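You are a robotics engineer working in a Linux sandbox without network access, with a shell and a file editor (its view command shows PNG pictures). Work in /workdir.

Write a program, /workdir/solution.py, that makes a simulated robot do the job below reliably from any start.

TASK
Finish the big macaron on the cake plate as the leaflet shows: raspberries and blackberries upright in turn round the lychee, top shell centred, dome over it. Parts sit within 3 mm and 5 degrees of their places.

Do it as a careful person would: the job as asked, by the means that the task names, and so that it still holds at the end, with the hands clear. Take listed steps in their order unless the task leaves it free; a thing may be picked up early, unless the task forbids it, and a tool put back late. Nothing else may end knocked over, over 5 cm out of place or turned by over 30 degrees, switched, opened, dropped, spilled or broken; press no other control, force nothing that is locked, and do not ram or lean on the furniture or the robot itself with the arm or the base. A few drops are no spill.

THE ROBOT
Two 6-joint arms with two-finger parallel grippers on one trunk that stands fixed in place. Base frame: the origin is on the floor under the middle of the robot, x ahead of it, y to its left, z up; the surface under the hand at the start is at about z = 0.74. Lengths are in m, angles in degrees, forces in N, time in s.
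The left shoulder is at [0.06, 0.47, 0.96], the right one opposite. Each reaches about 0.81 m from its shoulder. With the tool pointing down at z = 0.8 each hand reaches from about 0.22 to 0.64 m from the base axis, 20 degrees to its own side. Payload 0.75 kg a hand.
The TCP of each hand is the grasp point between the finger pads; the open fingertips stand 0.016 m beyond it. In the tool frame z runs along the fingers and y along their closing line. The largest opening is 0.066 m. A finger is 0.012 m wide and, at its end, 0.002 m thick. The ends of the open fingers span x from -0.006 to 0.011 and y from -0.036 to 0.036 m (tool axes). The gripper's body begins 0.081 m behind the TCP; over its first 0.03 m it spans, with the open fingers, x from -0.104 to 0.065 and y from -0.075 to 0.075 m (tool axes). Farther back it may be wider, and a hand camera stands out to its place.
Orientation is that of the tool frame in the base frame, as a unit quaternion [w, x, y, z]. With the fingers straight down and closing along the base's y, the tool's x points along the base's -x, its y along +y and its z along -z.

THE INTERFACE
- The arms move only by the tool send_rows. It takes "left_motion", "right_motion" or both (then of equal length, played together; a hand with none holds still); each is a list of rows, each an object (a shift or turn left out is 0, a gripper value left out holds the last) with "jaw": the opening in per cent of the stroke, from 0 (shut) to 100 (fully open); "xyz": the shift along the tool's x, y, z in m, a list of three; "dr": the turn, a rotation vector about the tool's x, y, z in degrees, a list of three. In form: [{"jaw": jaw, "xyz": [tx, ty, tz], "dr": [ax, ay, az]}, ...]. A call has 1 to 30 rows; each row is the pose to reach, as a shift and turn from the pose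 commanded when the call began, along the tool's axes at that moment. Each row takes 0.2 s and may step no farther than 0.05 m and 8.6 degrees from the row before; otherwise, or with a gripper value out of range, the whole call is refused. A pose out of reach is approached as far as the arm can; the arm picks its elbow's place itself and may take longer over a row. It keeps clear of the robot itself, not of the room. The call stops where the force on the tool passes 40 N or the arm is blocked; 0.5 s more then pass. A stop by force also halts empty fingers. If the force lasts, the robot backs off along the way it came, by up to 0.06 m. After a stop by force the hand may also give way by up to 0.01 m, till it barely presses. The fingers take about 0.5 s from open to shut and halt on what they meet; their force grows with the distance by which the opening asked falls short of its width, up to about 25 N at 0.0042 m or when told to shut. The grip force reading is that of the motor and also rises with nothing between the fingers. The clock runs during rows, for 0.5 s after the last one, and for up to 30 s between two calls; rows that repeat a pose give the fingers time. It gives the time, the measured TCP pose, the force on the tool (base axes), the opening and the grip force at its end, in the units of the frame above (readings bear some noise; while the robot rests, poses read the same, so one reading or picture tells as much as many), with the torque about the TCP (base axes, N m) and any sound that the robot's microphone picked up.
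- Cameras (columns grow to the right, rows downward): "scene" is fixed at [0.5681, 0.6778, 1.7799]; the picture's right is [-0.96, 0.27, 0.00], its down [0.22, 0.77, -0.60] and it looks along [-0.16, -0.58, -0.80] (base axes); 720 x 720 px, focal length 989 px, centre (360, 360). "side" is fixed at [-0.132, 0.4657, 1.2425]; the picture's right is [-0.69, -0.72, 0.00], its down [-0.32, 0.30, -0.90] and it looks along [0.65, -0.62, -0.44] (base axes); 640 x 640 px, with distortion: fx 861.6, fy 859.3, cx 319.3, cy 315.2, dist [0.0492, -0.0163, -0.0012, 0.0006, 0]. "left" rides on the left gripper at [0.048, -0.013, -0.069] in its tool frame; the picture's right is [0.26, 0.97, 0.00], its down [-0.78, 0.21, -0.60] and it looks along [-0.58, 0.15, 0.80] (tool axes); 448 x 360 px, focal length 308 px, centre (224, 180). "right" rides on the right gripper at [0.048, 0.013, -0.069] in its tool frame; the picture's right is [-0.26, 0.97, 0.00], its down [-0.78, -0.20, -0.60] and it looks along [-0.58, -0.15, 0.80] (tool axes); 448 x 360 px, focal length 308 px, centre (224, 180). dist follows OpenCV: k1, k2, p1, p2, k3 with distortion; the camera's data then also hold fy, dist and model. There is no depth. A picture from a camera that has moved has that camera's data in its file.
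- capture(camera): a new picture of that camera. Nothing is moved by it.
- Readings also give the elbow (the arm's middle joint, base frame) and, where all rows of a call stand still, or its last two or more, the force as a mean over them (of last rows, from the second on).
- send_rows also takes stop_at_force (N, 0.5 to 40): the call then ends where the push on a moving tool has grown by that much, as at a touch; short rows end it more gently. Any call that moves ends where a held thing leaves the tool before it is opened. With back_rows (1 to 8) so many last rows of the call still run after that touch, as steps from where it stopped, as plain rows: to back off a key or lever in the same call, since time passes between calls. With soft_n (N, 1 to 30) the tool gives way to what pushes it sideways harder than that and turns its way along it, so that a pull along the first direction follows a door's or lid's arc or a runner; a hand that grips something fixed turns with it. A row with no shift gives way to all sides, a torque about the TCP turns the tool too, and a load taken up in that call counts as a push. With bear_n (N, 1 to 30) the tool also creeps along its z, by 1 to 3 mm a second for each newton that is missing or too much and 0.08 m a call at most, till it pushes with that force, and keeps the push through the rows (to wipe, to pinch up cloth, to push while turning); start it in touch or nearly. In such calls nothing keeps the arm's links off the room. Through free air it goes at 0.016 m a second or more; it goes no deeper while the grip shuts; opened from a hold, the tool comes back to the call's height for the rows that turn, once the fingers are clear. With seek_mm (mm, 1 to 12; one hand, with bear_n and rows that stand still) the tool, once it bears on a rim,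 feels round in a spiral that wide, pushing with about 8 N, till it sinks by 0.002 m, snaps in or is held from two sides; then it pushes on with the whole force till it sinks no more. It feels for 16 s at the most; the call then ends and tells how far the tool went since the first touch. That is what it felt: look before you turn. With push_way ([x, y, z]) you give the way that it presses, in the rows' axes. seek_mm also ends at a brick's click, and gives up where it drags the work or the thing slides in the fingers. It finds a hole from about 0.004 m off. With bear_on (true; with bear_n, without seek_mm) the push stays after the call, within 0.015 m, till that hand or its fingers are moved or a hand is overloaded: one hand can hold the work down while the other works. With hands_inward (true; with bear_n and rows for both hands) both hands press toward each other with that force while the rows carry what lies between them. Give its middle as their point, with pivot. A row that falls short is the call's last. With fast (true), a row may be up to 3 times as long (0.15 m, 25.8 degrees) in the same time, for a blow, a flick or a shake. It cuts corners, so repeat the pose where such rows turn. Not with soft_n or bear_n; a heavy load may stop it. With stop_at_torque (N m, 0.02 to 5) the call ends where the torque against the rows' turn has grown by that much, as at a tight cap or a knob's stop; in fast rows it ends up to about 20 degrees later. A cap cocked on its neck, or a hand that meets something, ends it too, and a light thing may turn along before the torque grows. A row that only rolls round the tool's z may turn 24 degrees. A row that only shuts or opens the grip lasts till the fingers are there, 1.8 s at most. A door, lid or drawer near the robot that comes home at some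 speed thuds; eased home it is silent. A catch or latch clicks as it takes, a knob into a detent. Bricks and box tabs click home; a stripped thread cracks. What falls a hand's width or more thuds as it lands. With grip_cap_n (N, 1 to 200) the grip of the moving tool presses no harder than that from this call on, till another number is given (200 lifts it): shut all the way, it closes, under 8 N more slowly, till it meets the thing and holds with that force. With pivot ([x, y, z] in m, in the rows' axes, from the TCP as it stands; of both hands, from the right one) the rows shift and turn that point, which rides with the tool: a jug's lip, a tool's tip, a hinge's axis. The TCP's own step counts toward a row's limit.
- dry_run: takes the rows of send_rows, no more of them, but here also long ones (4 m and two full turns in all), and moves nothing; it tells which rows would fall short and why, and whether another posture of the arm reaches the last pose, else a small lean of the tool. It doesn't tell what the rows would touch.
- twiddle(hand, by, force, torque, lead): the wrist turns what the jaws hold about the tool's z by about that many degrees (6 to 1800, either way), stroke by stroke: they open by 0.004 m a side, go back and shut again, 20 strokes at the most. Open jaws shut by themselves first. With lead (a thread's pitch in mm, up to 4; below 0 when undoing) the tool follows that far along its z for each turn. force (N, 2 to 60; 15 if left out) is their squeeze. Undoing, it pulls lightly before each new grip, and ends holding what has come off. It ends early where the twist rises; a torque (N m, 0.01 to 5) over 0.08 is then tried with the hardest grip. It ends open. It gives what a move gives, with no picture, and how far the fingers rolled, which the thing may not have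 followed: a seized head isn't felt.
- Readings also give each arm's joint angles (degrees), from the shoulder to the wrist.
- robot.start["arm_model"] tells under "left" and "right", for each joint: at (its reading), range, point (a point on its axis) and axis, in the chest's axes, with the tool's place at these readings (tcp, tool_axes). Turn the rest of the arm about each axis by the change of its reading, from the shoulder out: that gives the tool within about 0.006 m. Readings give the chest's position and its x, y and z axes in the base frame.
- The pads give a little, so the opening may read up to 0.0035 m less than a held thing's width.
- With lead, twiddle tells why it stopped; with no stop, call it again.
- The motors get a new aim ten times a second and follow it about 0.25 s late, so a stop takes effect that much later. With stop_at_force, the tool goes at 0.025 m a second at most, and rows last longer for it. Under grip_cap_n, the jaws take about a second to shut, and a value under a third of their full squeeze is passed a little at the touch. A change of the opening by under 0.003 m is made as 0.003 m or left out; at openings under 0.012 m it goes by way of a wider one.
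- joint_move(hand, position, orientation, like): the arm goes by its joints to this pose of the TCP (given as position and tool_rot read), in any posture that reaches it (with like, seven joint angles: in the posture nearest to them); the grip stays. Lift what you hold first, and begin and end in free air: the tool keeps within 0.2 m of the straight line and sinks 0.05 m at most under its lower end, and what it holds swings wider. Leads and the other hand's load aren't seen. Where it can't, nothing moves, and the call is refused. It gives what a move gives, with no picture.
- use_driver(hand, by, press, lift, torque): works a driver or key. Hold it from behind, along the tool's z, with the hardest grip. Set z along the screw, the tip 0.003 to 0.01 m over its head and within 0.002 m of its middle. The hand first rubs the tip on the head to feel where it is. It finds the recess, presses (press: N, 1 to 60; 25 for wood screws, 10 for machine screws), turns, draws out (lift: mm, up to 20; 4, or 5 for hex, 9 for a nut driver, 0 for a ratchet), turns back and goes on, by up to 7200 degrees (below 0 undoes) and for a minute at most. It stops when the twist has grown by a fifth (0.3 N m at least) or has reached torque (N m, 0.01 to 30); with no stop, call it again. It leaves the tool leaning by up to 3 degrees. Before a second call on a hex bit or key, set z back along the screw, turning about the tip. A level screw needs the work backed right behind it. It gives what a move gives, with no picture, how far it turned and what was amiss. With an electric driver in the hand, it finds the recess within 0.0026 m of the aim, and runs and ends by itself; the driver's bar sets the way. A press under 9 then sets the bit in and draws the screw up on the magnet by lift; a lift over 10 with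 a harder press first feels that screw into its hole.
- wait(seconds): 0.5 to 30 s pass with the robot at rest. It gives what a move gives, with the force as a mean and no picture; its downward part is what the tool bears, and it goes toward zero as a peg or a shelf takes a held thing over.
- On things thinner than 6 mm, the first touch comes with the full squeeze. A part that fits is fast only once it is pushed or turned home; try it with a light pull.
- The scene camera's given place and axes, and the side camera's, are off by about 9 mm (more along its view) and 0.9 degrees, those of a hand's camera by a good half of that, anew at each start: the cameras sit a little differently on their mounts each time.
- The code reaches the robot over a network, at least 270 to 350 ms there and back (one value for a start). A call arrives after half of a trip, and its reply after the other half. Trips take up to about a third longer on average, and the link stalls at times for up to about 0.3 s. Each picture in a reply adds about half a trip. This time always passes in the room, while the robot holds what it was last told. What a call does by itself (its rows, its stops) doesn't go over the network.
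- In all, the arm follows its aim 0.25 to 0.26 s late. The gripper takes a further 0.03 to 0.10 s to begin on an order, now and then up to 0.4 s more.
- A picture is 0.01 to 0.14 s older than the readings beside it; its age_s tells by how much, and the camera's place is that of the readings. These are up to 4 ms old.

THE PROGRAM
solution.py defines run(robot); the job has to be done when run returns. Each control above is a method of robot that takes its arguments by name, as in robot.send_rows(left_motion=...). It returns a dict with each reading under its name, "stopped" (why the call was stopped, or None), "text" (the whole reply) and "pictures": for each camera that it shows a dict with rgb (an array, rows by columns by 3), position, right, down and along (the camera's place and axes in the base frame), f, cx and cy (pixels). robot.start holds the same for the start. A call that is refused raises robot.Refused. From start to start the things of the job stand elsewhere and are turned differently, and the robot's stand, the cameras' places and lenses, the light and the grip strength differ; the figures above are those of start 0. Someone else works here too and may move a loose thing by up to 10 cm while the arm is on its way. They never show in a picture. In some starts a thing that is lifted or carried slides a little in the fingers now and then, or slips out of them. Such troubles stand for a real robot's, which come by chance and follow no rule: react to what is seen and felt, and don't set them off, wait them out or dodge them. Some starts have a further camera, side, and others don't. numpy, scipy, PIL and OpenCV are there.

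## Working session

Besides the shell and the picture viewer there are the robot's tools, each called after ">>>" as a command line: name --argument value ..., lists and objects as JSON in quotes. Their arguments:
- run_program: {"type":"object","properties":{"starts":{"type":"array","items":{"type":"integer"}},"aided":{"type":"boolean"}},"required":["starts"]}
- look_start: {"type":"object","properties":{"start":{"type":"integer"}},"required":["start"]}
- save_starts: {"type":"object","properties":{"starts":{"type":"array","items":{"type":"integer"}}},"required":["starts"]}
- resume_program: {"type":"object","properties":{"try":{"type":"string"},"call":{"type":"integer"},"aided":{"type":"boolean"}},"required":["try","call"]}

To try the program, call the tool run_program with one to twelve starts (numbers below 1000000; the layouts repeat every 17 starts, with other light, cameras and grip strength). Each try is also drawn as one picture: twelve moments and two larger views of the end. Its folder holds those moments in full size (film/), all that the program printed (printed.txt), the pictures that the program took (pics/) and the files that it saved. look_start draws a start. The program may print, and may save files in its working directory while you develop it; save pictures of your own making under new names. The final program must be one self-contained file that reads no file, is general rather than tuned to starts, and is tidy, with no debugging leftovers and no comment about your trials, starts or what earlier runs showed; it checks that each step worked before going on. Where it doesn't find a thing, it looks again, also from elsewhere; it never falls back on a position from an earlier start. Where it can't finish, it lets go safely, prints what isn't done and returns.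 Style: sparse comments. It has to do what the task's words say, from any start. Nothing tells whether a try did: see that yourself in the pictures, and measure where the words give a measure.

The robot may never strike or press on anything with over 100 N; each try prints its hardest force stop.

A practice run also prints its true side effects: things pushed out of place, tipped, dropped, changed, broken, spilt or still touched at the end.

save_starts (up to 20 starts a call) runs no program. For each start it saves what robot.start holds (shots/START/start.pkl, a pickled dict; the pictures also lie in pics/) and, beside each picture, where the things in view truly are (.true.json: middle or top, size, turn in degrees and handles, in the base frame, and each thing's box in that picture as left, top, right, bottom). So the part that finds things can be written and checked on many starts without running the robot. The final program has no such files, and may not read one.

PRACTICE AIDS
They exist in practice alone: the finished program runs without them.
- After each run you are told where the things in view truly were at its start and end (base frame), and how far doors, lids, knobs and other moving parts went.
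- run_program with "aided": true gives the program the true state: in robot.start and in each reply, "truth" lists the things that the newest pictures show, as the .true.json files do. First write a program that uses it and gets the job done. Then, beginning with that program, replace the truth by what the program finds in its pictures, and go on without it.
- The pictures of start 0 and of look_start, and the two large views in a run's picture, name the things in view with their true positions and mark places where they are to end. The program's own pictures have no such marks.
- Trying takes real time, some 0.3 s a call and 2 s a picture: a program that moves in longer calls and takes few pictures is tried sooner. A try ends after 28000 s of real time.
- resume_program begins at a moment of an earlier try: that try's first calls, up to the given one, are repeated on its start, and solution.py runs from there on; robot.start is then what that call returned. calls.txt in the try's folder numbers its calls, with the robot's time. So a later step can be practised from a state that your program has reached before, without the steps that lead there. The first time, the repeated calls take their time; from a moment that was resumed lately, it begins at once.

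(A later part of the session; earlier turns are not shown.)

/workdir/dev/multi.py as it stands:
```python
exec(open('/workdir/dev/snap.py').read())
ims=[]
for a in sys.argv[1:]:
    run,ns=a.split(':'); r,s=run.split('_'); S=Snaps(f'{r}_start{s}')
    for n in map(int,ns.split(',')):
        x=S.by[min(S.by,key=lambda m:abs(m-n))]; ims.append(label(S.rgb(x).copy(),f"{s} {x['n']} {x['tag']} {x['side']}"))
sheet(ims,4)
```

>>> run_program --starts '[310,311,312,313,314,315,316,317,318,319,320,321]'

```text
start 310: the program ran to its end; ended at 625 s after 269 calls; force stops 0; side effects: none; picture: runs/027_start310/film.png
truly, at the start (base frame, m): cake plate middle [0.373, 0.001, 0.757], turned -82.0 degrees; raspberry middle [0.312, 0.262, 0.754], turned -86.0 degrees; blackberry middle [0.371, 0.164, 0.754], turned -36.0 degrees; raspberry middle [0.316, 0.211, 0.754], turned 14.0 degrees; blackberry middle [0.414, 0.269, 0.754], turned 64.0 degrees; raspberry middle [0.32, 0.16, 0.754], turned 114.0 degrees; blackberry middle [0.418, 0.219, 0.754], turned 164.0 degrees; raspberry middle [0.363, 0.265, 0.754], turned -146.0 degrees; blackberry middle [0.422, 0.168, 0.754], turned -96.0 degrees; peeled lychee middle [0.367, 0.215, 0.753], turned -86.0 degrees; rose topped shell middle [0.31, -0.206, 0.76], turned 0.0 degrees; cake dome middle [0.492, -0.268, 0.798], turned -146.0 degrees; fruit dish middle [0.367, 0.215, 0.745], turned -86.0 degrees; shell saucer middle [0.323, -0.25, 0.742], turned -95.0 degrees
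truly, at the end (base frame, m): cake plate middle [0.373, 0.001, 0.757], turned -82.0 degrees; raspberry middle [0.398, -0.018, 0.78], turned -101.0 degrees; blackberry middle [0.368, 0.032, 0.78], turned 3.0 degrees; raspberry middle [0.353, -0.024, 0.78], turned 0.0 degrees; blackberry middle [0.377, -0.031, 0.78], turned 93.0 degrees; raspberry middle [0.348, 0.02, 0.78], turned 107.0 degrees; blackberry middle [0.404, 0.005, 0.78], turned 123.0 degrees; raspberry middle [0.391, 0.027, 0.78], turned -165.0 degrees; blackberry middle [0.34, -0.002, 0.78], turned -121.0 degrees; peeled lychee middle [0.374, 0.001, 0.779], turned -120.0 degrees; rose topped shell middle [0.372, 0.0, 0.807], turned 10.0 degrees; cake dome middle [0.373, 0.0, 0.808], turned -115.0 degrees; green macaron box middle [0.325, -0.555, 0.762], turned -2.0 degrees; address label middle [0.505, -0.6, 0.815], turned -90.0 degrees; pink macaron box middle [0.325, -0.638, 0.762], turned 1.0 degrees; shell saucer middle [0.323, -0.25, 0.742], turned -95.0 degrees
The macaron is finished and under its dome.

calls 269 pics 94 time 624.4

start 311: the program ran to its end; ended at 866 s after 367 calls; force stops 0; side effects: none; picture: runs/027_start311/film.png
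truly, at the start (base frame, m): cake plate middle [0.352, -0.167, 0.757], turned 155.0 degrees; raspberry middle [0.425, 0.128, 0.754], turned -94.0 degrees; blackberry middle [0.469, 0.022, 0.754], turned -44.0 degrees; raspberry middle [0.421, 0.077, 0.754], turned 6.0 degrees; blackberry middle [0.526, 0.121, 0.754], turned 56.0 degrees; raspberry middle [0.418, 0.026, 0.754], turned 106.0 degrees; blackberry middle [0.523, 0.07, 0.754], turned 156.0 degrees; raspberry middle [0.476, 0.124, 0.754], turned -154.0 degrees; blackberry middle [0.52, 0.019, 0.754], turned -104.0 degrees; peeled lychee middle [0.472, 0.073, 0.753], turned -94.0 degrees; rose topped shell middle [0.341, -0.407, 0.76], turned -100.0 degrees; cake dome middle [0.498, -0.374, 0.798], turned -82.0 degrees; fruit dish middle [0.472, 0.073, 0.745], turned -94.0 degrees; shell saucer middle [0.314, -0.384, 0.742], turned -82.0 degrees; leaflet middle [0.696, -0.252, 0.873], turned -87.0 degrees
truly, at the end (base frame, m): cake plate middle [0.352, -0.167, 0.757], turned 155.0 degrees; raspberry middle [0.337, -0.197, 0.78], turned -133.0 degrees; blackberry middle [0.362, -0.198, 0.78], turned -52.0 degrees; raspberry middle [0.381, -0.181, 0.78], turned -26.0 degrees; blackberry middle [0.323, -0.179, 0.78], turned 96.0 degrees; raspberry middle [0.366, -0.138, 0.78], turned 99.0 degrees; blackberry middle [0.381, -0.157, 0.78], turned -176.0 degrees; raspberry middle [0.323, -0.152, 0.78], turned 159.0 degrees; blackberry middle [0.342, -0.137, 0.78], turned -130.0 degrees; peeled lychee middle [0.352, -0.166, 0.779], turned -131.0 degrees; rose topped shell middle [0.352, -0.167, 0.807], turned -66.0 degrees; cake dome middle [0.351, -0.167, 0.808], turned -48.0 degrees; shell saucer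 middle [0.314, -0.384, 0.742], turned -82.0 degrees; green macaron box middle [0.325, -0.705, 0.762], turned -2.0 degrees; address label middle [0.505, -0.75, 0.815], turned -90.0 degrees; pink macaron box middle [0.325, -0.788, 0.762], turned 1.0 degrees
The macaron is finished and under its dome.
[134 338s] TROUBLE the resting place is taken
calls 367 pics 126 time 866.2

start 312: the program ran to its end; ended at 1094 s after 428 calls; force stops 0; side effects: none; picture: runs/027_start312/film.png
truly, at the start (base frame, m): cake plate middle [0.554, -0.094, 0.757], turned 127.0 degrees; raspberry middle [0.468, 0.219, 0.754], turned -94.0 degrees; blackberry middle [0.512, 0.114, 0.754], turned -44.0 degrees; raspberry middle [0.465, 0.168, 0.754], turned 6.0 degrees; blackberry middle [0.57, 0.212, 0.754], turned 56.0 degrees; raspberry middle [0.461, 0.117, 0.754], turned 106.0 degrees; blackberry middle [0.566, 0.161, 0.754], turned 156.0 degrees; raspberry middle [0.519, 0.215, 0.754], turned -154.0 degrees; blackberry middle [0.563, 0.11, 0.754], turned -104.0 degrees; peeled lychee middle [0.515, 0.164, 0.753], turned -94.0 degrees; rose topped shell middle [0.332, -0.272, 0.76], turned 152.0 degrees; cake dome middle [0.587, -0.368, 0.798], turned 69.0 degrees; shell saucer middle [0.339, -0.204, 0.742], turned -86.0 degrees; fruit dish middle [0.515, 0.164, 0.745], turned -94.0 degrees
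truly, at the end (base frame, m): cake plate middle [0.569, -0.179, 0.757], turned 133.0 degrees; raspberry middle [0.545, -0.2, 0.78], turned -94.0 degrees; blackberry middle [0.569, -0.21, 0.78], turned -107.0 degrees; raspberry middle [0.548, -0.157, 0.78], turned 22.0 degrees; blackberry middle [0.571, -0.147, 0.78], turned -12.0 degrees; raspberry middle [0.593, -0.157, 0.78], turned 104.0 degrees; blackberry middle [0.601, -0.18, 0.78], turned 154.0 degrees; raspberry middle [0.59, -0.203, 0.78], turned 139.0 degrees; blackberry middle [0.537, -0.178, 0.78], turned -69.0 degrees; peeled lychee middle [0.57, -0.18, 0.779], turned -148.0 degrees; rose topped shell middle [0.569, -0.18, 0.807], turned 145.0 degrees; cake dome middle [0.57, -0.179, 0.808], turned 87.0 degrees; green macaron box middle [0.375, -0.605, 0.762], turned -2.0 degrees; pink macaron box middle [0.375, -0.688, 0.762], turned 1.0 degrees; address label middle [0.555, -0.65, 0.815], turned -90.0 degrees; shell saucer middle [0.339, -0.204, 0.742], turned -86.0 degrees
The macaron is finished and under its dome.

calls 428 pics 144 time 1093.6

start 313: the program ran to its end; ended at 800 s after 330 calls; force stops 0; side effects: none; picture: runs/027_start313/film.png
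truly, at the start (base frame, m): cake plate middle [0.417, -0.141, 0.757], turned -103.0 degrees; raspberry middle [0.386, 0.112, 0.754], turned -87.0 degrees; blackberry middle [0.443, 0.013, 0.754], turned -37.0 degrees; raspberry middle [0.389, 0.062, 0.754], turned 13.0 degrees; blackberry middle [0.488, 0.118, 0.754], turned 63.0 degrees; raspberry middle [0.392, 0.011, 0.754], turned 113.0 degrees; blackberry middle [0.491, 0.067, 0.754], turned 163.0 degrees; raspberry middle [0.437, 0.115, 0.754], turned -147.0 degrees; blackberry middle [0.493, 0.016, 0.754], turned -97.0 degrees; peeled lychee middle [0.44, 0.064, 0.753], turned -87.0 degrees; rose topped shell middle [0.293, -0.35, 0.76], turned -78.0 degrees; cake dome middle [0.478, -0.36, 0.798], turned 101.0 degrees; fruit dish middle [0.44, 0.064, 0.745], turned -87.0 degrees; shell saucer middle [0.312, -0.352, 0.742], turned -104.0 degrees; leaflet middle [0.71, -0.118, 0.873], turned -87.0 degrees
truly, at the end (base frame, m): cake plate middle [0.417, -0.141, 0.757], turned -103.0 degrees; raspberry middle [0.444, -0.125, 0.78], turned -81.0 degrees; blackberry middle [0.386, -0.134, 0.78], turned -25.0 degrees; raspberry middle [0.389, -0.158, 0.78], turned -2.0 degrees; blackberry middle [0.41, -0.172, 0.78], turned -20.0 degrees; raspberry middle [0.4, -0.114, 0.78], turned 64.0 degrees; blackberry middle [0.424, -0.11, 0.78], turned 119.0 degrees; raspberry middle [0.434, -0.169, 0.78], turned -157.0 degrees; blackberry middle [0.448, -0.149, 0.78], turned -81.0 degrees; peeled lychee middle [0.418, -0.143, 0.779], turned -111.0 degrees; rose topped shell middle [0.417, -0.142, 0.807], turned -62.0 degrees; cake dome middle [0.417, -0.141, 0.808], turned 128.0 degrees; shell saucer middle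 [0.312, -0.352, 0.742], turned -104.0 degrees; green macaron box middle [0.325, -0.705, 0.762], turned -2.0 degrees; address label middle [0.505, -0.75, 0.815], turned -90.0 degrees; pink macaron box middle [0.325, -0.788, 0.762], turned 1.0 degrees
The macaron is finished and under its dome.
[71 209s] TROUBLE the raspberry isn't where it was
calls 330 pics 118 time 799.9

start 314: the program ran to its end; ended at 705 s after 310 calls; force stops 0; side effects: none; picture: runs/027_start314/film.png
truly, at the start (base frame, m): cake plate middle [0.469, -0.158, 0.757], turned 90.0 degrees; raspberry middle [0.431, 0.098, 0.754], turned -99.0 degrees; blackberry middle [0.466, -0.011, 0.754], turned -49.0 degrees; raspberry middle [0.423, 0.047, 0.754], turned 1.0 degrees; blackberry middle [0.532, 0.083, 0.754], turned 51.0 degrees; raspberry middle [0.416, -0.003, 0.754], turned 101.0 degrees; blackberry middle [0.524, 0.032, 0.754], turned 151.0 degrees; raspberry middle [0.481, 0.09, 0.754], turned -159.0 degrees; blackberry middle [0.517, -0.018, 0.754], turned -109.0 degrees; peeled lychee middle [0.474, 0.04, 0.753], turned -99.0 degrees; rose topped shell middle [0.286, -0.337, 0.76], turned -114.0 degrees; cake dome middle [0.5, -0.355, 0.798], turned -102.0 degrees; fruit dish middle [0.474, 0.04, 0.745], turned -99.0 degrees; shell saucer middle [0.308, -0.346, 0.742], turned -87.0 degrees
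truly, at the end (base frame, m): cake plate middle [0.469, -0.158, 0.757], turned 90.0 degrees; raspberry middle [0.446, -0.137, 0.78], turned -86.0 degrees; blackberry middle [0.468, -0.189, 0.78], turned -81.0 degrees; raspberry middle [0.493, -0.136, 0.78], turned -15.0 degrees; blackberry middle [0.437, -0.159, 0.78], turned 69.0 degrees; raspberry middle [0.491, -0.182, 0.78], turned 82.0 degrees; blackberry middle [0.5, -0.158, 0.78], turned 176.0 degrees; raspberry middle [0.447, -0.181, 0.78], turned 174.0 degrees; blackberry middle [0.469, -0.127, 0.78], turned -137.0 degrees; peeled lychee middle [0.468, -0.159, 0.779], turned -107.0 degrees; rose topped shell middle [0.468, -0.159, 0.807], turned -106.0 degrees; cake dome middle [0.47, -0.158, 0.808], turned -79.0 degrees; shell saucer middle [0.308, -0.346, 0.742], turned -87.0 degrees; green macaron box middle [0.325, -0.705, 0.762], turned -2.0 degrees; address label middle [0.505, -0.75, 0.815], turned -90.0 degrees; pink macaron box middle [0.325, -0.788, 0.762], turned 1.0 degrees
The macaron is finished and under its dome.

calls 310 pics 108 time 705.2

start 315: the program ran to its end; ended at 748 s after 302 calls; force stops 0; side effects: none; picture: runs/027_start315/film.png
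truly, at the start (base frame, m): cake plate middle [0.372, -0.016, 0.757], turned -4.0 degrees; raspberry middle [0.379, 0.24, 0.754], turned -99.0 degrees; blackberry middle [0.413, 0.131, 0.754], turned -49.0 degrees; raspberry middle [0.371, 0.19, 0.754], turned 1.0 degrees; blackberry middle [0.48, 0.223, 0.754], turned 51.0 degrees; raspberry middle [0.363, 0.139, 0.754], turned 101.0 degrees; blackberry middle [0.472, 0.173, 0.754], turned 151.0 degrees; raspberry middle [0.429, 0.232, 0.754], turned -159.0 degrees; blackberry middle [0.463, 0.123, 0.754], turned -109.0 degrees; peeled lychee middle [0.421, 0.181, 0.753], turned -99.0 degrees; rose topped shell middle [0.351, -0.26, 0.759], turned 96.0 degrees; cake dome middle [0.494, -0.317, 0.798], turned 11.0 degrees; shell saucer middle [0.315, -0.177, 0.742], turned -84.0 degrees; fruit dish middle [0.421, 0.181, 0.745], turned -99.0 degrees; leaflet middle [0.729, -0.137, 0.873], turned -81.0 degrees
truly, at the end (base frame, m): cake plate middle [0.372, -0.016, 0.757], turned -4.0 degrees; raspberry middle [0.351, 0.009, 0.78], turned -122.0 degrees; blackberry middle [0.373, 0.016, 0.78], turned -31.0 degrees; raspberry middle [0.395, 0.005, 0.78], turned -11.0 degrees; blackberry middle [0.34, -0.014, 0.78], turned 3.0 degrees; raspberry middle [0.394, -0.04, 0.78], turned 91.0 degrees; blackberry middle [0.404, -0.018, 0.78], turned 108.0 degrees; raspberry middle [0.348, -0.038, 0.78], turned 174.0 degrees; blackberry middle [0.37, -0.048, 0.78], turned -92.0 degrees; peeled lychee middle [0.372, -0.016, 0.779], turned -109.0 degrees; rose topped shell middle [0.371, -0.017, 0.807], turned 116.0 degrees; cake dome middle [0.372, -0.017, 0.808], turned 47.0 degrees; green macaron box middle [0.325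, -0.555, 0.762], turned -2.0 degrees; address label middle [0.505, -0.6, 0.815], turned -90.0 degrees; pink macaron box middle [0.325, -0.638, 0.762], turned 1.0 degrees; label feeder middle [0.531, -0.6, 0.777], turned -90.0 degrees
The macaron is finished and under its dome.
[215 525s] TROUBLE the lychee isn't where it was
calls 302 pics 104 time 747.8

start 316: the program ran to its end; ended at 738 s after 313 calls; force stops 0; side effects: none; picture: runs/027_start316/film.png
truly, at the start (base frame, m): cake plate middle [0.412, -0.122, 0.757], turned 10.0 degrees; raspberry middle [0.336, 0.154, 0.754], turned -93.0 degrees; blackberry middle [0.382, 0.05, 0.754], turned -43.0 degrees; raspberry middle [0.334, 0.103, 0.754], turned 7.0 degrees; blackberry middle [0.438, 0.149, 0.754], turned 57.0 degrees; raspberry middle [0.331, 0.052, 0.754], turned 107.0 degrees; blackberry middle [0.436, 0.098, 0.754], turned 157.0 degrees; raspberry middle [0.387, 0.152, 0.754], turned -153.0 degrees; blackberry middle [0.433, 0.047, 0.754], turned -103.0 degrees; peeled lychee middle [0.385, 0.101, 0.753], turned -93.0 degrees; rose topped shell middle [0.347, -0.348, 0.76], turned 71.0 degrees; cake dome middle [0.541, -0.34, 0.798], turned 98.0 degrees; fruit dish middle [0.385, 0.101, 0.745], turned -93.0 degrees; shell saucer middle [0.37, -0.308, 0.742], turned -115.0 degrees
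truly, at the end (base frame, m): cake plate middle [0.412, -0.122, 0.757], turned 10.0 degrees; raspberry middle [0.438, -0.14, 0.78], turned -123.0 degrees; blackberry middle [0.407, -0.091, 0.78], turned -71.0 degrees; raspberry middle [0.431, -0.095, 0.78], turned -12.0 degrees; blackberry middle [0.382, -0.126, 0.78], turned 61.0 degrees; raspberry middle [0.385, -0.104, 0.78], turned 93.0 degrees; blackberry middle [0.444, -0.116, 0.78], turned -175.0 degrees; raspberry middle [0.394, -0.147, 0.78], turned 176.0 degrees; blackberry middle [0.417, -0.153, 0.78], turned -148.0 degrees; peeled lychee middle [0.412, -0.121, 0.779], turned -103.0 degrees; rose topped shell middle [0.412, -0.122, 0.807], turned 93.0 degrees; cake dome middle [0.411, -0.122, 0.808], turned 127.0 degrees; shell saucer middle [0.37, -0.308, 0.742], turned -115.0 degrees; green macaron box middle [0.375, -0.655, 0.762], turned -2.0 degrees; pink macaron box middle [0.375, -0.738, 0.762], turned 1.0 degrees; address label middle [0.555, -0.7, 0.815], turned -90.0 degrees
The macaron is finished and under its dome.

calls 313 pics 107 time 738.2

start 317: the program ran to its end; ended at 759 s after 329 calls; force stops 0; side effects: none; picture: runs/027_start317/film.png
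truly, at the start (base frame, m): cake plate middle [0.418, -0.11, 0.757], turned -112.0 degrees; raspberry middle [0.378, 0.172, 0.754], turned -95.0 degrees; blackberry middle [0.42, 0.066, 0.754], turned -45.0 degrees; raspberry middle [0.373, 0.121, 0.754], turned 5.0 degrees; blackberry middle [0.48, 0.163, 0.754], turned 55.0 degrees; raspberry middle [0.369, 0.07, 0.754], turned 105.0 degrees; blackberry middle [0.475, 0.112, 0.754], turned 155.0 degrees; raspberry middle [0.429, 0.167, 0.754], turned -155.0 degrees; blackberry middle [0.47, 0.061, 0.754], turned -105.0 degrees; peeled lychee middle [0.424, 0.116, 0.753], turned -95.0 degrees; rose topped shell middle [0.374, -0.419, 0.759], turned 131.0 degrees; cake dome middle [0.568, -0.314, 0.798], turned -74.0 degrees; fruit dish middle [0.424, 0.116, 0.745], turned -95.0 degrees; shell saucer middle [0.355, -0.338, 0.742], turned -73.0 degrees
truly, at the end (base frame, m): cake plate middle [0.418, -0.11, 0.757], turned -112.0 degrees; raspberry middle [0.431, -0.14, 0.78], turned -122.0 degrees; blackberry middle [0.447, -0.122, 0.78], turned -48.0 degrees; raspberry middle [0.405, -0.081, 0.78], turned -15.0 degrees; blackberry middle [0.405, -0.138, 0.78], turned -32.0 degrees; raspberry middle [0.447, -0.097, 0.78], turned 89.0 degrees; blackberry middle [0.43, -0.08, 0.78], turned 158.0 degrees; raspberry middle [0.389, -0.122, 0.78], turned 147.0 degrees; blackberry middle [0.388, -0.098, 0.78], turned -79.0 degrees; peeled lychee middle [0.419, -0.109, 0.779], turned -106.0 degrees; rose topped shell middle [0.418, -0.109, 0.807], turned 166.0 degrees; cake dome middle [0.417, -0.11, 0.808], turned -46.0 degrees; shell saucer middle [0.355, -0.338, 0.742], turned -73.0 degrees; green macaron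 box middle [0.375, -0.655, 0.762], turned -2.0 degrees; pink macaron box middle [0.375, -0.738, 0.762], turned 1.0 degrees; address label middle [0.555, -0.7, 0.815], turned -90.0 degrees
The macaron is finished and under its dome.

calls 329 pics 112 time 759.3

start 318: the program ran to its end; ended at 766 s after 316 calls; force stops 0; side effects: none; picture: runs/027_start318/film.png
truly, at the start (base frame, m): cake plate middle [0.49, -0.023, 0.757], turned 89.0 degrees; raspberry middle [0.474, 0.262, 0.754], turned -85.0 degrees; blackberry middle [0.535, 0.165, 0.754], turned -35.0 degrees; raspberry middle [0.479, 0.211, 0.754], turned 15.0 degrees; blackberry middle [0.576, 0.271, 0.754], turned 65.0 degrees; raspberry middle [0.484, 0.16, 0.754], turned 115.0 degrees; blackberry middle [0.581, 0.22, 0.754], turned 165.0 degrees; raspberry middle [0.525, 0.266, 0.754], turned -145.0 degrees; blackberry middle [0.585, 0.169, 0.754], turned -95.0 degrees; peeled lychee middle [0.53, 0.216, 0.753], turned -85.0 degrees; rose topped shell middle [0.653, -0.058, 0.757], turned -178.0 degrees; cake dome middle [0.574, -0.253, 0.798], turned -7.0 degrees; fruit dish middle [0.53, 0.216, 0.745], turned -85.0 degrees; shell saucer middle [0.42, -0.195, 0.742], turned -90.0 degrees
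truly, at the end (base frame, m): cake plate middle [0.427, -0.046, 0.757], turned 89.0 degrees; raspberry middle [0.448, -0.068, 0.78], turned -150.0 degrees; blackberry middle [0.426, -0.014, 0.78], turned -19.0 degrees; raspberry middle [0.403, -0.023, 0.78], turned -9.0 degrees; blackberry middle [0.395, -0.046, 0.78], turned 11.0 degrees; raspberry middle [0.45, -0.024, 0.78], turned 107.0 degrees; blackberry middle [0.427, -0.078, 0.78], turned 171.0 degrees; raspberry middle [0.403, -0.07, 0.78], turned 171.0 degrees; blackberry middle [0.458, -0.046, 0.78], turned -141.0 degrees; peeled lychee middle [0.427, -0.046, 0.779], turned -99.0 degrees; rose topped shell middle [0.426, -0.045, 0.807], turned -146.0 degrees; cake dome middle [0.427, -0.045, 0.808], turned 19.0 degrees; green macaron box middle [0.425, -0.555, 0.762], turned -2.0 degrees; pink macaron box middle [0.425, -0.638, 0.762], turned 1.0 degrees; address label middle [0.605, -0.6, 0.815], turned -90.0 degrees; shell saucer middle [0.42, -0.195, 0.742], turned -90.0 degrees
The macaron is finished and under its dome.

calls 316 pics 102 time 765.6

start 319: the program ran to its end; ended at 786 s after 309 calls; force stops 0; side effects: none; picture: runs/027_start319/film.png
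truly, at the start (base frame, m): cake plate middle [0.45, -0.06, 0.757], turned -90.0 degrees; raspberry middle [0.444, 0.177, 0.754], turned -86.0 degrees; blackberry middle [0.501, 0.078, 0.754], turned -36.0 degrees; raspberry middle [0.447, 0.126, 0.754], turned 14.0 degrees; blackberry middle [0.546, 0.183, 0.754], turned 64.0 degrees; raspberry middle [0.45, 0.075, 0.754], turned 114.0 degrees; blackberry middle [0.549, 0.132, 0.754], turned 164.0 degrees; raspberry middle [0.495, 0.18, 0.754], turned -146.0 degrees; blackberry middle [0.552, 0.082, 0.754], turned -96.0 degrees; peeled lychee middle [0.498, 0.129, 0.753], turned -86.0 degrees; rose topped shell middle [0.405, -0.254, 0.76], turned -107.0 degrees; cake dome middle [0.638, -0.278, 0.798], turned -157.0 degrees; shell saucer middle [0.376, -0.248, 0.742], turned -93.0 degrees; fruit dish middle [0.498, 0.129, 0.745], turned -86.0 degrees
truly, at the end (base frame, m): cake plate middle [0.45, -0.06, 0.757], turned -90.0 degrees; raspberry middle [0.473, -0.081, 0.78], turned -138.0 degrees; blackberry middle [0.482, -0.06, 0.78], turned -22.0 degrees; raspberry middle [0.428, -0.082, 0.78], turned -31.0 degrees; blackberry middle [0.451, -0.028, 0.78], turned 73.0 degrees; raspberry middle [0.427, -0.037, 0.78], turned 105.0 degrees; blackberry middle [0.419, -0.059, 0.78], turned 118.0 degrees; raspberry middle [0.474, -0.037, 0.78], turned 179.0 degrees; blackberry middle [0.451, -0.091, 0.78], turned -127.0 degrees; peeled lychee middle [0.451, -0.061, 0.779], turned -101.0 degrees; rose topped shell middle [0.449, -0.061, 0.807], turned -93.0 degrees; cake dome middle [0.45, -0.061, 0.808], turned -129.0 degrees; green macaron box middle [0.425, -0.605, 0.762], turned -2.0 degrees; shell saucer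 middle [0.376, -0.248, 0.742], turned -93.0 degrees; pink macaron box middle [0.425, -0.688, 0.762], turned 1.0 degrees; address label middle [0.605, -0.65, 0.815], turned -90.0 degrees
The macaron is finished and under its dome.
[147 384s] TROUBLE the blackberry isn't where it was
calls 309 pics 106 time 786.2

start 320: the program ran to its end; ended at 723 s after 301 calls; force stops 0; side effects: none; picture: runs/027_start320/film.png
truly, at the start (base frame, m): cake plate middle [0.416, 0.042, 0.757], turned -29.0 degrees; raspberry middle [0.41, 0.322, 0.754], turned -97.0 degrees; blackberry middle [0.448, 0.214, 0.754], turned -47.0 degrees; raspberry middle [0.404, 0.271, 0.754], turned 3.0 degrees; blackberry middle [0.511, 0.309, 0.754], turned 53.0 degrees; raspberry middle [0.397, 0.221, 0.754], turned 103.0 degrees; blackberry middle [0.505, 0.258, 0.754], turned 153.0 degrees; raspberry middle [0.461, 0.315, 0.754], turned -157.0 degrees; blackberry middle [0.498, 0.208, 0.754], turned -107.0 degrees; peeled lychee middle [0.454, 0.265, 0.753], turned -97.0 degrees; rose topped shell middle [0.388, -0.235, 0.759], turned 178.0 degrees; cake dome middle [0.565, -0.26, 0.798], turned -1.0 degrees; shell saucer middle [0.393, -0.162, 0.742], turned -113.0 degrees; fruit dish middle [0.454, 0.265, 0.745], turned -97.0 degrees
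truly, at the end (base frame, m): cake plate middle [0.416, 0.042, 0.757], turned -29.0 degrees; raspberry middle [0.387, 0.058, 0.78], turned -126.0 degrees; blackberry middle [0.446, 0.051, 0.78], turned -74.0 degrees; raspberry middle [0.431, 0.07, 0.78], turned -14.0 degrees; blackberry middle [0.384, 0.034, 0.78], turned 15.0 degrees; raspberry middle [0.4, 0.014, 0.78], turned 85.0 degrees; blackberry middle [0.406, 0.072, 0.78], turned 178.0 degrees; raspberry middle [0.444, 0.027, 0.78], turned 175.0 degrees; blackberry middle [0.426, 0.011, 0.78], turned -80.0 degrees; peeled lychee middle [0.417, 0.042, 0.779], turned -103.0 degrees; rose topped shell middle [0.415, 0.041, 0.807], turned -163.0 degrees; cake dome middle [0.415, 0.043, 0.808], turned 31.0 degrees; green macaron box middle [0.375, -0.505, 0.762], turned -2.0 degrees; pink macaron box middle [0.375, -0.588, 0.762], turned 1.0 degrees; address label middle [0.555, -0.55, 0.815], turned -90.0 degrees; fruit dish middle [0.454, 0.265, 0.745], turned -97.0 degrees
The macaron is finished and under its dome.
[138 342s] TROUBLE the blackberry isn't where it was
calls 301 pics 106 time 722.4

start 321: the program ran to its end; ended at 859 s after 365 calls; force stops 0; side effects: none; picture: runs/027_start321/film.png
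truly, at the start (base frame, m): cake plate middle [0.549, -0.144, 0.757], turned 156.0 degrees; raspberry middle [0.376, 0.163, 0.754], turned -104.0 degrees; blackberry middle [0.4, 0.052, 0.754], turned -54.0 degrees; raspberry middle [0.363, 0.114, 0.754], turned -4.0 degrees; blackberry middle [0.475, 0.138, 0.754], turned 46.0 degrees; raspberry middle [0.351, 0.064, 0.754], turned 96.0 degrees; blackberry middle [0.462, 0.089, 0.754], turned 146.0 degrees; raspberry middle [0.425, 0.151, 0.754], turned -164.0 degrees; blackberry middle [0.45, 0.039, 0.754], turned -114.0 degrees; peeled lychee middle [0.413, 0.101, 0.753], turned -104.0 degrees; rose topped shell middle [0.37, -0.437, 0.757], turned -154.0 degrees; cake dome middle [0.544, -0.363, 0.798], turned 112.0 degrees; shell saucer middle [0.37, -0.295, 0.742], turned -90.0 degrees; fruit dish middle [0.413, 0.101, 0.745], turned -104.0 degrees; leaflet middle [0.802, -0.041, 0.873], turned -87.0 degrees
truly, at the end (base frame, m): cake plate middle [0.549, -0.144, 0.757], turned 156.0 degrees; raspberry middle [0.578, -0.132, 0.78], turned -144.0 degrees; blackberry middle [0.519, -0.132, 0.78], turned -61.0 degrees; raspberry middle [0.538, -0.115, 0.78], turned -31.0 degrees; blackberry middle [0.535, -0.173, 0.78], turned -35.0 degrees; raspberry middle [0.56, -0.174, 0.78], turned 65.0 degrees; blackberry middle [0.562, -0.114, 0.78], turned 78.0 degrees; raspberry middle [0.518, -0.156, 0.78], turned 155.0 degrees; blackberry middle [0.579, -0.157, 0.78], turned -117.0 degrees; peeled lychee middle [0.549, -0.143, 0.779], turned -141.0 degrees; rose topped shell middle [0.549, -0.145, 0.807], turned -128.0 degrees; cake dome middle [0.55, -0.144, 0.808], turned 134.0 degrees; shell saucer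 middle [0.37, -0.295, 0.742], turned -90.0 degrees; green macaron box middle [0.375, -0.655, 0.762], turned -2.0 degrees; pink macaron box middle [0.375, -0.738, 0.762], turned 1.0 degrees; address label middle [0.555, -0.7, 0.815], turned -90.0 degrees
The macaron is finished and under its dome.

calls 365 pics 116 time 859.3
```

```bash
cd /workdir; for s in 312 318; do echo == $s; grep "^\[.*\] map" runs/027_start$s/dbg.txt | sed -E "s/(\[[0-9]+ [0-9]+s\]).*(\('cake', [^)]*\)).*/\1 \2/" | tr '\n' ' '; echo; grep " plate \[" runs/027_start$s/dbg.txt | grep -v "   plate" | awk -F'[][]' '{split($4,a," "); if (a[1]^2+a[2]^2>25) print}' | cut -c1-120; grep " plan " runs/027_start$s/dbg.txt | cut -c1-190|head -30; done; grep -B8 -A4 TROUBLE runs/027_start311/dbg.txt | cut -c1-420
```

```text
== 312
[23 46s] ('cake', [574, -62, 740]) [49 114s] ('cake', [551, -95, 740]) [64 167s] ('cake', [564, -182, 740]) [67 182s] ('cake', [564, -182, 740]) 
[71 203s] plan 6.807 right raspberry [0.4568 0.1174 0.744 ] 0 pick [ 1.13  55.972 38.     0.018] put [ 0.68  54.434 38.     0.007] seat 1 [ 0.5879 -0.16    0.7696]
[88 243s] plan 3.717 left raspberry [0.5149 0.2156 0.744 ] 0 pick [  0.608 -29.21    0.      0.018] put [  0.608 -42.023   0.      0.007] seat None [0.4545 0.1145 0.744 ]
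[105 284s] plan 6.677 right raspberry [0.4538 0.1148 0.7443] 0 pick [ 0.928 50.058 38.     0.018] put [ 0.752 -3.282 38.     0.007] seat 7 [ 0.5861 -0.2053  0.7699]
[123 332s] plan 3.717 left raspberry [0.4604 0.1683 0.744 ] 0 pick [  0.608 -37.      0.      0.018] put [  0.608 -42.023   0.      0.007] seat None [0.4545 0.1145 0.744 ]
[140 372s] plan 6.689 right raspberry [0.4533 0.1146 0.7445] 0 pick [ 0.892 44.078 38.     0.018] put [ 0.8   63.018 38.     0.007] seat 3 [ 0.5414 -0.1573  0.7702]
[159 421s] plan 3.717 left raspberry [0.4638 0.219  0.744 ] 0 pick [  0.608 -31.857   0.      0.018] put [  0.608 -42.023   0.      0.007] seat None [0.4545 0.1145 0.744 ]
[175 456s] plan 6.814 right raspberry [0.454  0.1151 0.7443] 0 pick [ 0.927 50.053 38.     0.018] put [ 0.891 58.984 38.     0.007] seat 5 [ 0.5402 -0.2042  0.7696]
[195 512s] plan 3.856 left blackberry [0.5659 0.2119 0.744 ] 0 pick [  0.622 -27.02    6.      0.018] put [  0.609 -42.023   6.      0.007] seat None [0.4545 0.1145 0.744 ]
[213 564s] plan 6.792 right blackberry [0.4547 0.1149 0.744 ] 0 pick [ 1.073 55.996 38.     0.018] put [ 0.722  2.328 38.     0.007] seat 2 [ 0.5657 -0.1501  0.7695]
[234 620s] plan 3.872 left blackberry [0.5077 0.1139 0.744 ] 0 pick [  0.638 -38.499   6.      0.018] put [  0.609 -42.023   6.      0.007] seat None [0.4545 0.1145 0.744 ]
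[251 664s] plan 6.985 right blackberry [0.454 0.115 0.744] 0 pick [ 1.086 50.054 38.     0.018] put [ 0.902 -8.867 38.     0.007] seat 6 [ 0.5629 -0.2125  0.7701]
[270 714s] plan 4.037 left blackberry [0.5621 0.1612 0.744 ] 0 pick [  0.803 -31.592   6.      0.018] put [  0.609 -42.023   6.      0.007] seat None [0.4545 0.1145 0.744 ]
[290 759s] plan 7.113 right blackberry [0.4549 0.1165 0.7441] 0 pick [ 1.065 56.059 38.     0.018] put [ 1.051 64.263 38.     0.007] seat 0 [ 0.5966 -0.1817  0.7711]
[309 808s] plan 4.466 left blackberry [0.5586 0.1103 0.744 ] 0 pick [  0.857 -35.803  12.      0.018] put [  0.61  -42.023  12.      0.007] seat None [0.4545 0.1145 0.744 ]
[327 848s] plan 8.73 right blackberry [0.4545 0.1143 0.7441] 0 pick [ 1.041 55.99  38.     0.018] put [ 2.692 97.349 38.     0.007] seat 4 [ 0.5331 -0.182   0.7695]
[348 902s] plan 3.077 left lychee [0.5111 0.1649 0.744 ] 0 pick [  0.293 -34.07    0.      0.018] put [  0.284 -42.023   0.      0.005] seat None [0.4545 0.1145 0.744 ]
[370 952s] plan 7.946 right lychee [0.455  0.115  0.7439] 0 pick [ 1.184 43.984 38.     0.018] put [ 1.766 -0.261 38.     0.005] seat 8 [ 0.5645 -0.1819  0.7694]
[391 1007s] plan 0.8301 right top shell [ 0.3279 -0.271   0.7416] 0 pick [ 0.308 36.636  6.     0.018] put [ 0.398 29.707  6.     0.012] seat 9 [ 0.5647 -0.1822  0.7903]
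[408 1048s] plan 0.5373 right dome [ 0.5781 -0.3707  0.74  ] 0 pick [ 0.    10.859 12.     0.018] put [ 0.039 29.705 12.     0.014] seat 10 [ 0.5651 -0.182   0.7496]
== 318
[23 46s] ('cake', [475, -44, 740]) [49 116s] ('cake', [491, -19, 740]) [64 170s] ('cake', [429, -42, 740]) [67 183s] ('cake', [429, -42, 740]) 
[244 595s]  plate [ 1.807   4.8526 -2.0047] -0.05812 0.3617 0.9559
[70 202s] plan 1.375 left raspberry [0.4795 0.2174 0.744 ] 0 pick [  0.61  -31.064  12.      0.018] put [  0.267 -54.815  12.      0.007] seat 3 [ 0.4055 -0.0199  0.7725]
[88 244s] plan 2.05 left raspberry [0.4852 0.1673 0.744 ] 0 pick [  0.637 -35.46   17.      0.018] put [  0.413 -51.12   17.      0.007] seat 1 [ 0.4525 -0.0166  0.77  ]
[105 277s] plan 2.462 left raspberry [0.525  0.2734 0.744 ] 0 pick [  0.703 -22.934  17.      0.018] put [  0.759 -56.875  17.      0.007] seat 5 [ 0.4074 -0.0623  0.77  ]
[125 318s] plan 4.212 left raspberry [0.4742 0.2681 0.744 ] 0 pick [ 1.366 10.002 22.     0.018] put [  1.171 -53.566  22.      0.007] seat 7 [ 0.4528 -0.062   0.7699]
[149 378s] plan 1.894 left blackberry [0.5763 0.2792 0.744 ] 0 pick [  0.61  -20.293  12.      0.018] put [  0.786 -74.871  12.      0.007] seat 4 [ 0.3952 -0.0435  0.7701]
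[170 428s] plan 2.122 left blackberry [0.5356 0.1718 0.744 ] 0 pick [  0.61  -32.094  12.      0.018] put [  1.014 -16.283  12.      0.007] seat 2 [ 0.4299 -0.0082  0.7701]
[190 466s] plan 3.433 left blackberry [0.5865 0.1772 0.744 ] 0 pick [  0.61  -29.09   22.      0.018] put [  1.148 -75.689  22.      0.007] seat 0 [ 0.4624 -0.0393  0.7698]
[208 503s] plan 5.759 left blackberry [0.5811 0.2279 0.744 ] 0 pick [  0.639 -24.926  22.      0.018] put [  3.446 -19.681  22.      0.007] seat 6 [ 0.4297 -0.0715  0.77  ]
[233 564s] plan 2 left lychee [0.5303 0.2227 0.744 ] 0 pick [  0.291 -27.746  17.      0.018] put [  0.71  -42.402  17.      0.005] seat 8 [ 0.4275 -0.0433  0.7712]
[256 625s] plan 21.63 right top shell [ 0.6541 -0.0453  0.7442] 0 pick [ 1.282 41.554 46.     0.018] put [ 1.03  45.809 46.     0.012] seat None [ 0.58 -0.38  0.74]
[275 668s] plan 0.4989 right top shell [ 0.578  -0.3807  0.7379] 3 pick [ 0.223 21.773  6.     0.018] put [ 0.152 49.266  6.     0.012] seat 9 [ 0.4276 -0.043   0.7915]
[296 718s] plan 0.2311 right dome [ 0.5759 -0.2498  0.74  ] 0 pick [ 0.02  23.106  6.     0.018] put [ 0.087 49.25   6.     0.014] seat 10 [ 0.4279 -0.0429  0.7516]
[124 320s]  outline raspberry [ 0.2581  0.3057 -0.0489] -0.1448 1 0.9792 0.999
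[124 320s]  pattern raspberry [-0.2734  0.4683  1.2309] 0.001279 1 0.5888909 0.9976
[126 323s]  outline raspberry [-0.3422 -0.1023  0.2235] 0.47 1 0.9583 0.9816
[126 323s]  pattern raspberry [-1.1513  0.5574  1.8991] 0.01646 1 0.63041234 0.9786
[131 332s]  outline raspberry [ 0.3214 -0.299  -0.2787] -0.5816 0.6667 0.9062 0.9627
[131 332s]  pattern raspberry [-0.3334  0.3855  1.1677] 0.002443 0.932 0.58091307 0.9692
[131 332s]  closed 0.0173 [ 0.1088 -0.1071  0.1647] 0.002443
[134 338s]  in hand [ 0.3257 -0.2346 -0.5136] 0.7083 0.6765 0.0175
[134 338s] TROUBLE the resting place is taken
[138 346s]  in hand [ 0.2585 -0.0664 -0.298 ] 0.6875 0.9697 0.0175
[140 349s]  in hand [ 0.0149 -0.0121 -0.032 ] 0.6875 0.9697 0.0175
[142 353s]  down [ 0.1136 -0.2727  1.4788] 1.5 
[159 387s] leaflet 0.40465003 (array([ 0.5992, -0.2611,  0.74  ]), 3.0000000000000004)
```

```bash
cd /workdir; grep -E "^\[(6[0-9]|1[56][0-9]) .*\] map| plan " runs/027_start311/dbg.txt | cut -c1-420 | head -12; python3 dev/multi.py 027_311:134,138 027_315:215 027_319:147 027_320:138 027_313:71
```

```text
[62 164s] map [('top ', [334, -409, 744]), ('dome', [491, -377, 740]), ('rasp', [420, 128, 744]), ('rasp', [416, 77, 744]), ('rasp', [413, 26, 744]), ('rasp', [470, 124, 744]), ('blac', [521, 121, 744]), ('blac', [464, 22, 744]), ('blac', [518, 69, 744]), ('blac', [514, 19, 744]), ('lych', [469, 71, 744]), ('cake', [347, -169, 740]), ('frui', [470, 73, 740])]
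[65 178s] map [('top ', [334, -409, 744]), ('dome', [491, -377, 740]), ('rasp', [420, 128, 744]), ('rasp', [417, 77, 744]), ('rasp', [471, 124, 744]), ('rasp', [413, 26, 744]), ('blac', [464, 22, 744]), ('blac', [518, 69, 744]), ('blac', [514, 18, 744]), ('blac', [521, 121, 744]), ('lych', [467, 73, 744]), ('cake', [347, -169, 740]), ('frui', [470, 73, 740])]
[68 195s] plan 1.394 right raspberry [0.4127 0.026  0.744 ] 0 pick [ 0.764 54.579 12.     0.018] put [ 0.132 47.694 12.     0.007] seat 1 [ 0.3602 -0.1401  0.77  ]
[84 228s] plan 3.003 right raspberry [0.4167 0.0767 0.744 ] 0 pick [ 1.491 56.879 17.     0.018] put [ 0.511 24.27  17.     0.007] seat 7 [ 0.3758 -0.183   0.7701]
[102 264s] plan 4.724 left raspberry [0.471  0.1237 0.744 ] 0 pick [  1.135 -16.117  26.      0.018] put [  1.25  -67.546  26.      0.007] seat 3 [ 0.3183 -0.1551  0.7704]
[122 312s] plan 3.882 left raspberry [0.4203 0.1275 0.744 ] 0 pick [  0.614 -43.547   6.      0.018] put [  0.644 -51.757   6.      0.007] seat None [0.4119 0.0235 0.744 ]
[159 387s] map [('top ', [333, -409, 745]), ('dome', [491, -377, 740]), ('rasp', [419, 129, 744]), ('blac', [521, 121, 744]), ('blac', [411, 20, 744]), ('blac', [518, 69, 744]), ('blac', [514, 18, 744]), ('lych', [469, 69, 744]), ('rasp', [360, -139, 770]), ('rasp', [376, -182, 770]), ('rasp', [318, -153, 770]), ('cake', [347, -168, 740]), ('frui', [470, 71, 740])]
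[162 401s] map [('top ', [333, -409, 745]), ('dome', [491, -377, 740]), ('rasp', [420, 129, 744]), ('blac', [518, 70, 744]), ('blac', [515, 19, 744]), ('blac', [521, 121, 744]), ('blac', [411, 20, 744]), ('lych', [468, 73, 744]), ('rasp', [360, -139, 770]), ('rasp', [376, -182, 770]), ('rasp', [318, -153, 770]), ('cake', [347, -168, 740]), ('frui', [470, 71, 740])]
[165 418s] plan 6.243 right raspberry [0.4202 0.1287 0.744 ] 0 pick [ 1.106 52.966 34.     0.018] put [ 1.137  8.993 34.     0.007] seat 5 [ 0.3323 -0.1978  0.7703]
[187 471s] plan 1.373 right blackberry [0.4115 0.0203 0.744 ] 0 pick [ 1.112 54.364  6.     0.018] put [ 0.136 36.379  6.     0.007] seat 6 [ 0.3568 -0.1992  0.77  ]
[208 514s] plan 3.863 right blackberry [0.5149 0.0188 0.744 ] 0 pick [ 1.361 47.055 22.     0.018] put [ 0.827 20.146 22.     0.007] seat 2 [ 0.3365 -0.1388  0.7703]
[226 552s] plan 4.058 left blackberry [0.5209 0.121  0.744 ] 0 pick [  0.682 -37.129   6.      0.018] put [  0.752 -33.89    6.      0.007] seat None [0.4121 0.0212 0.744 ]
```

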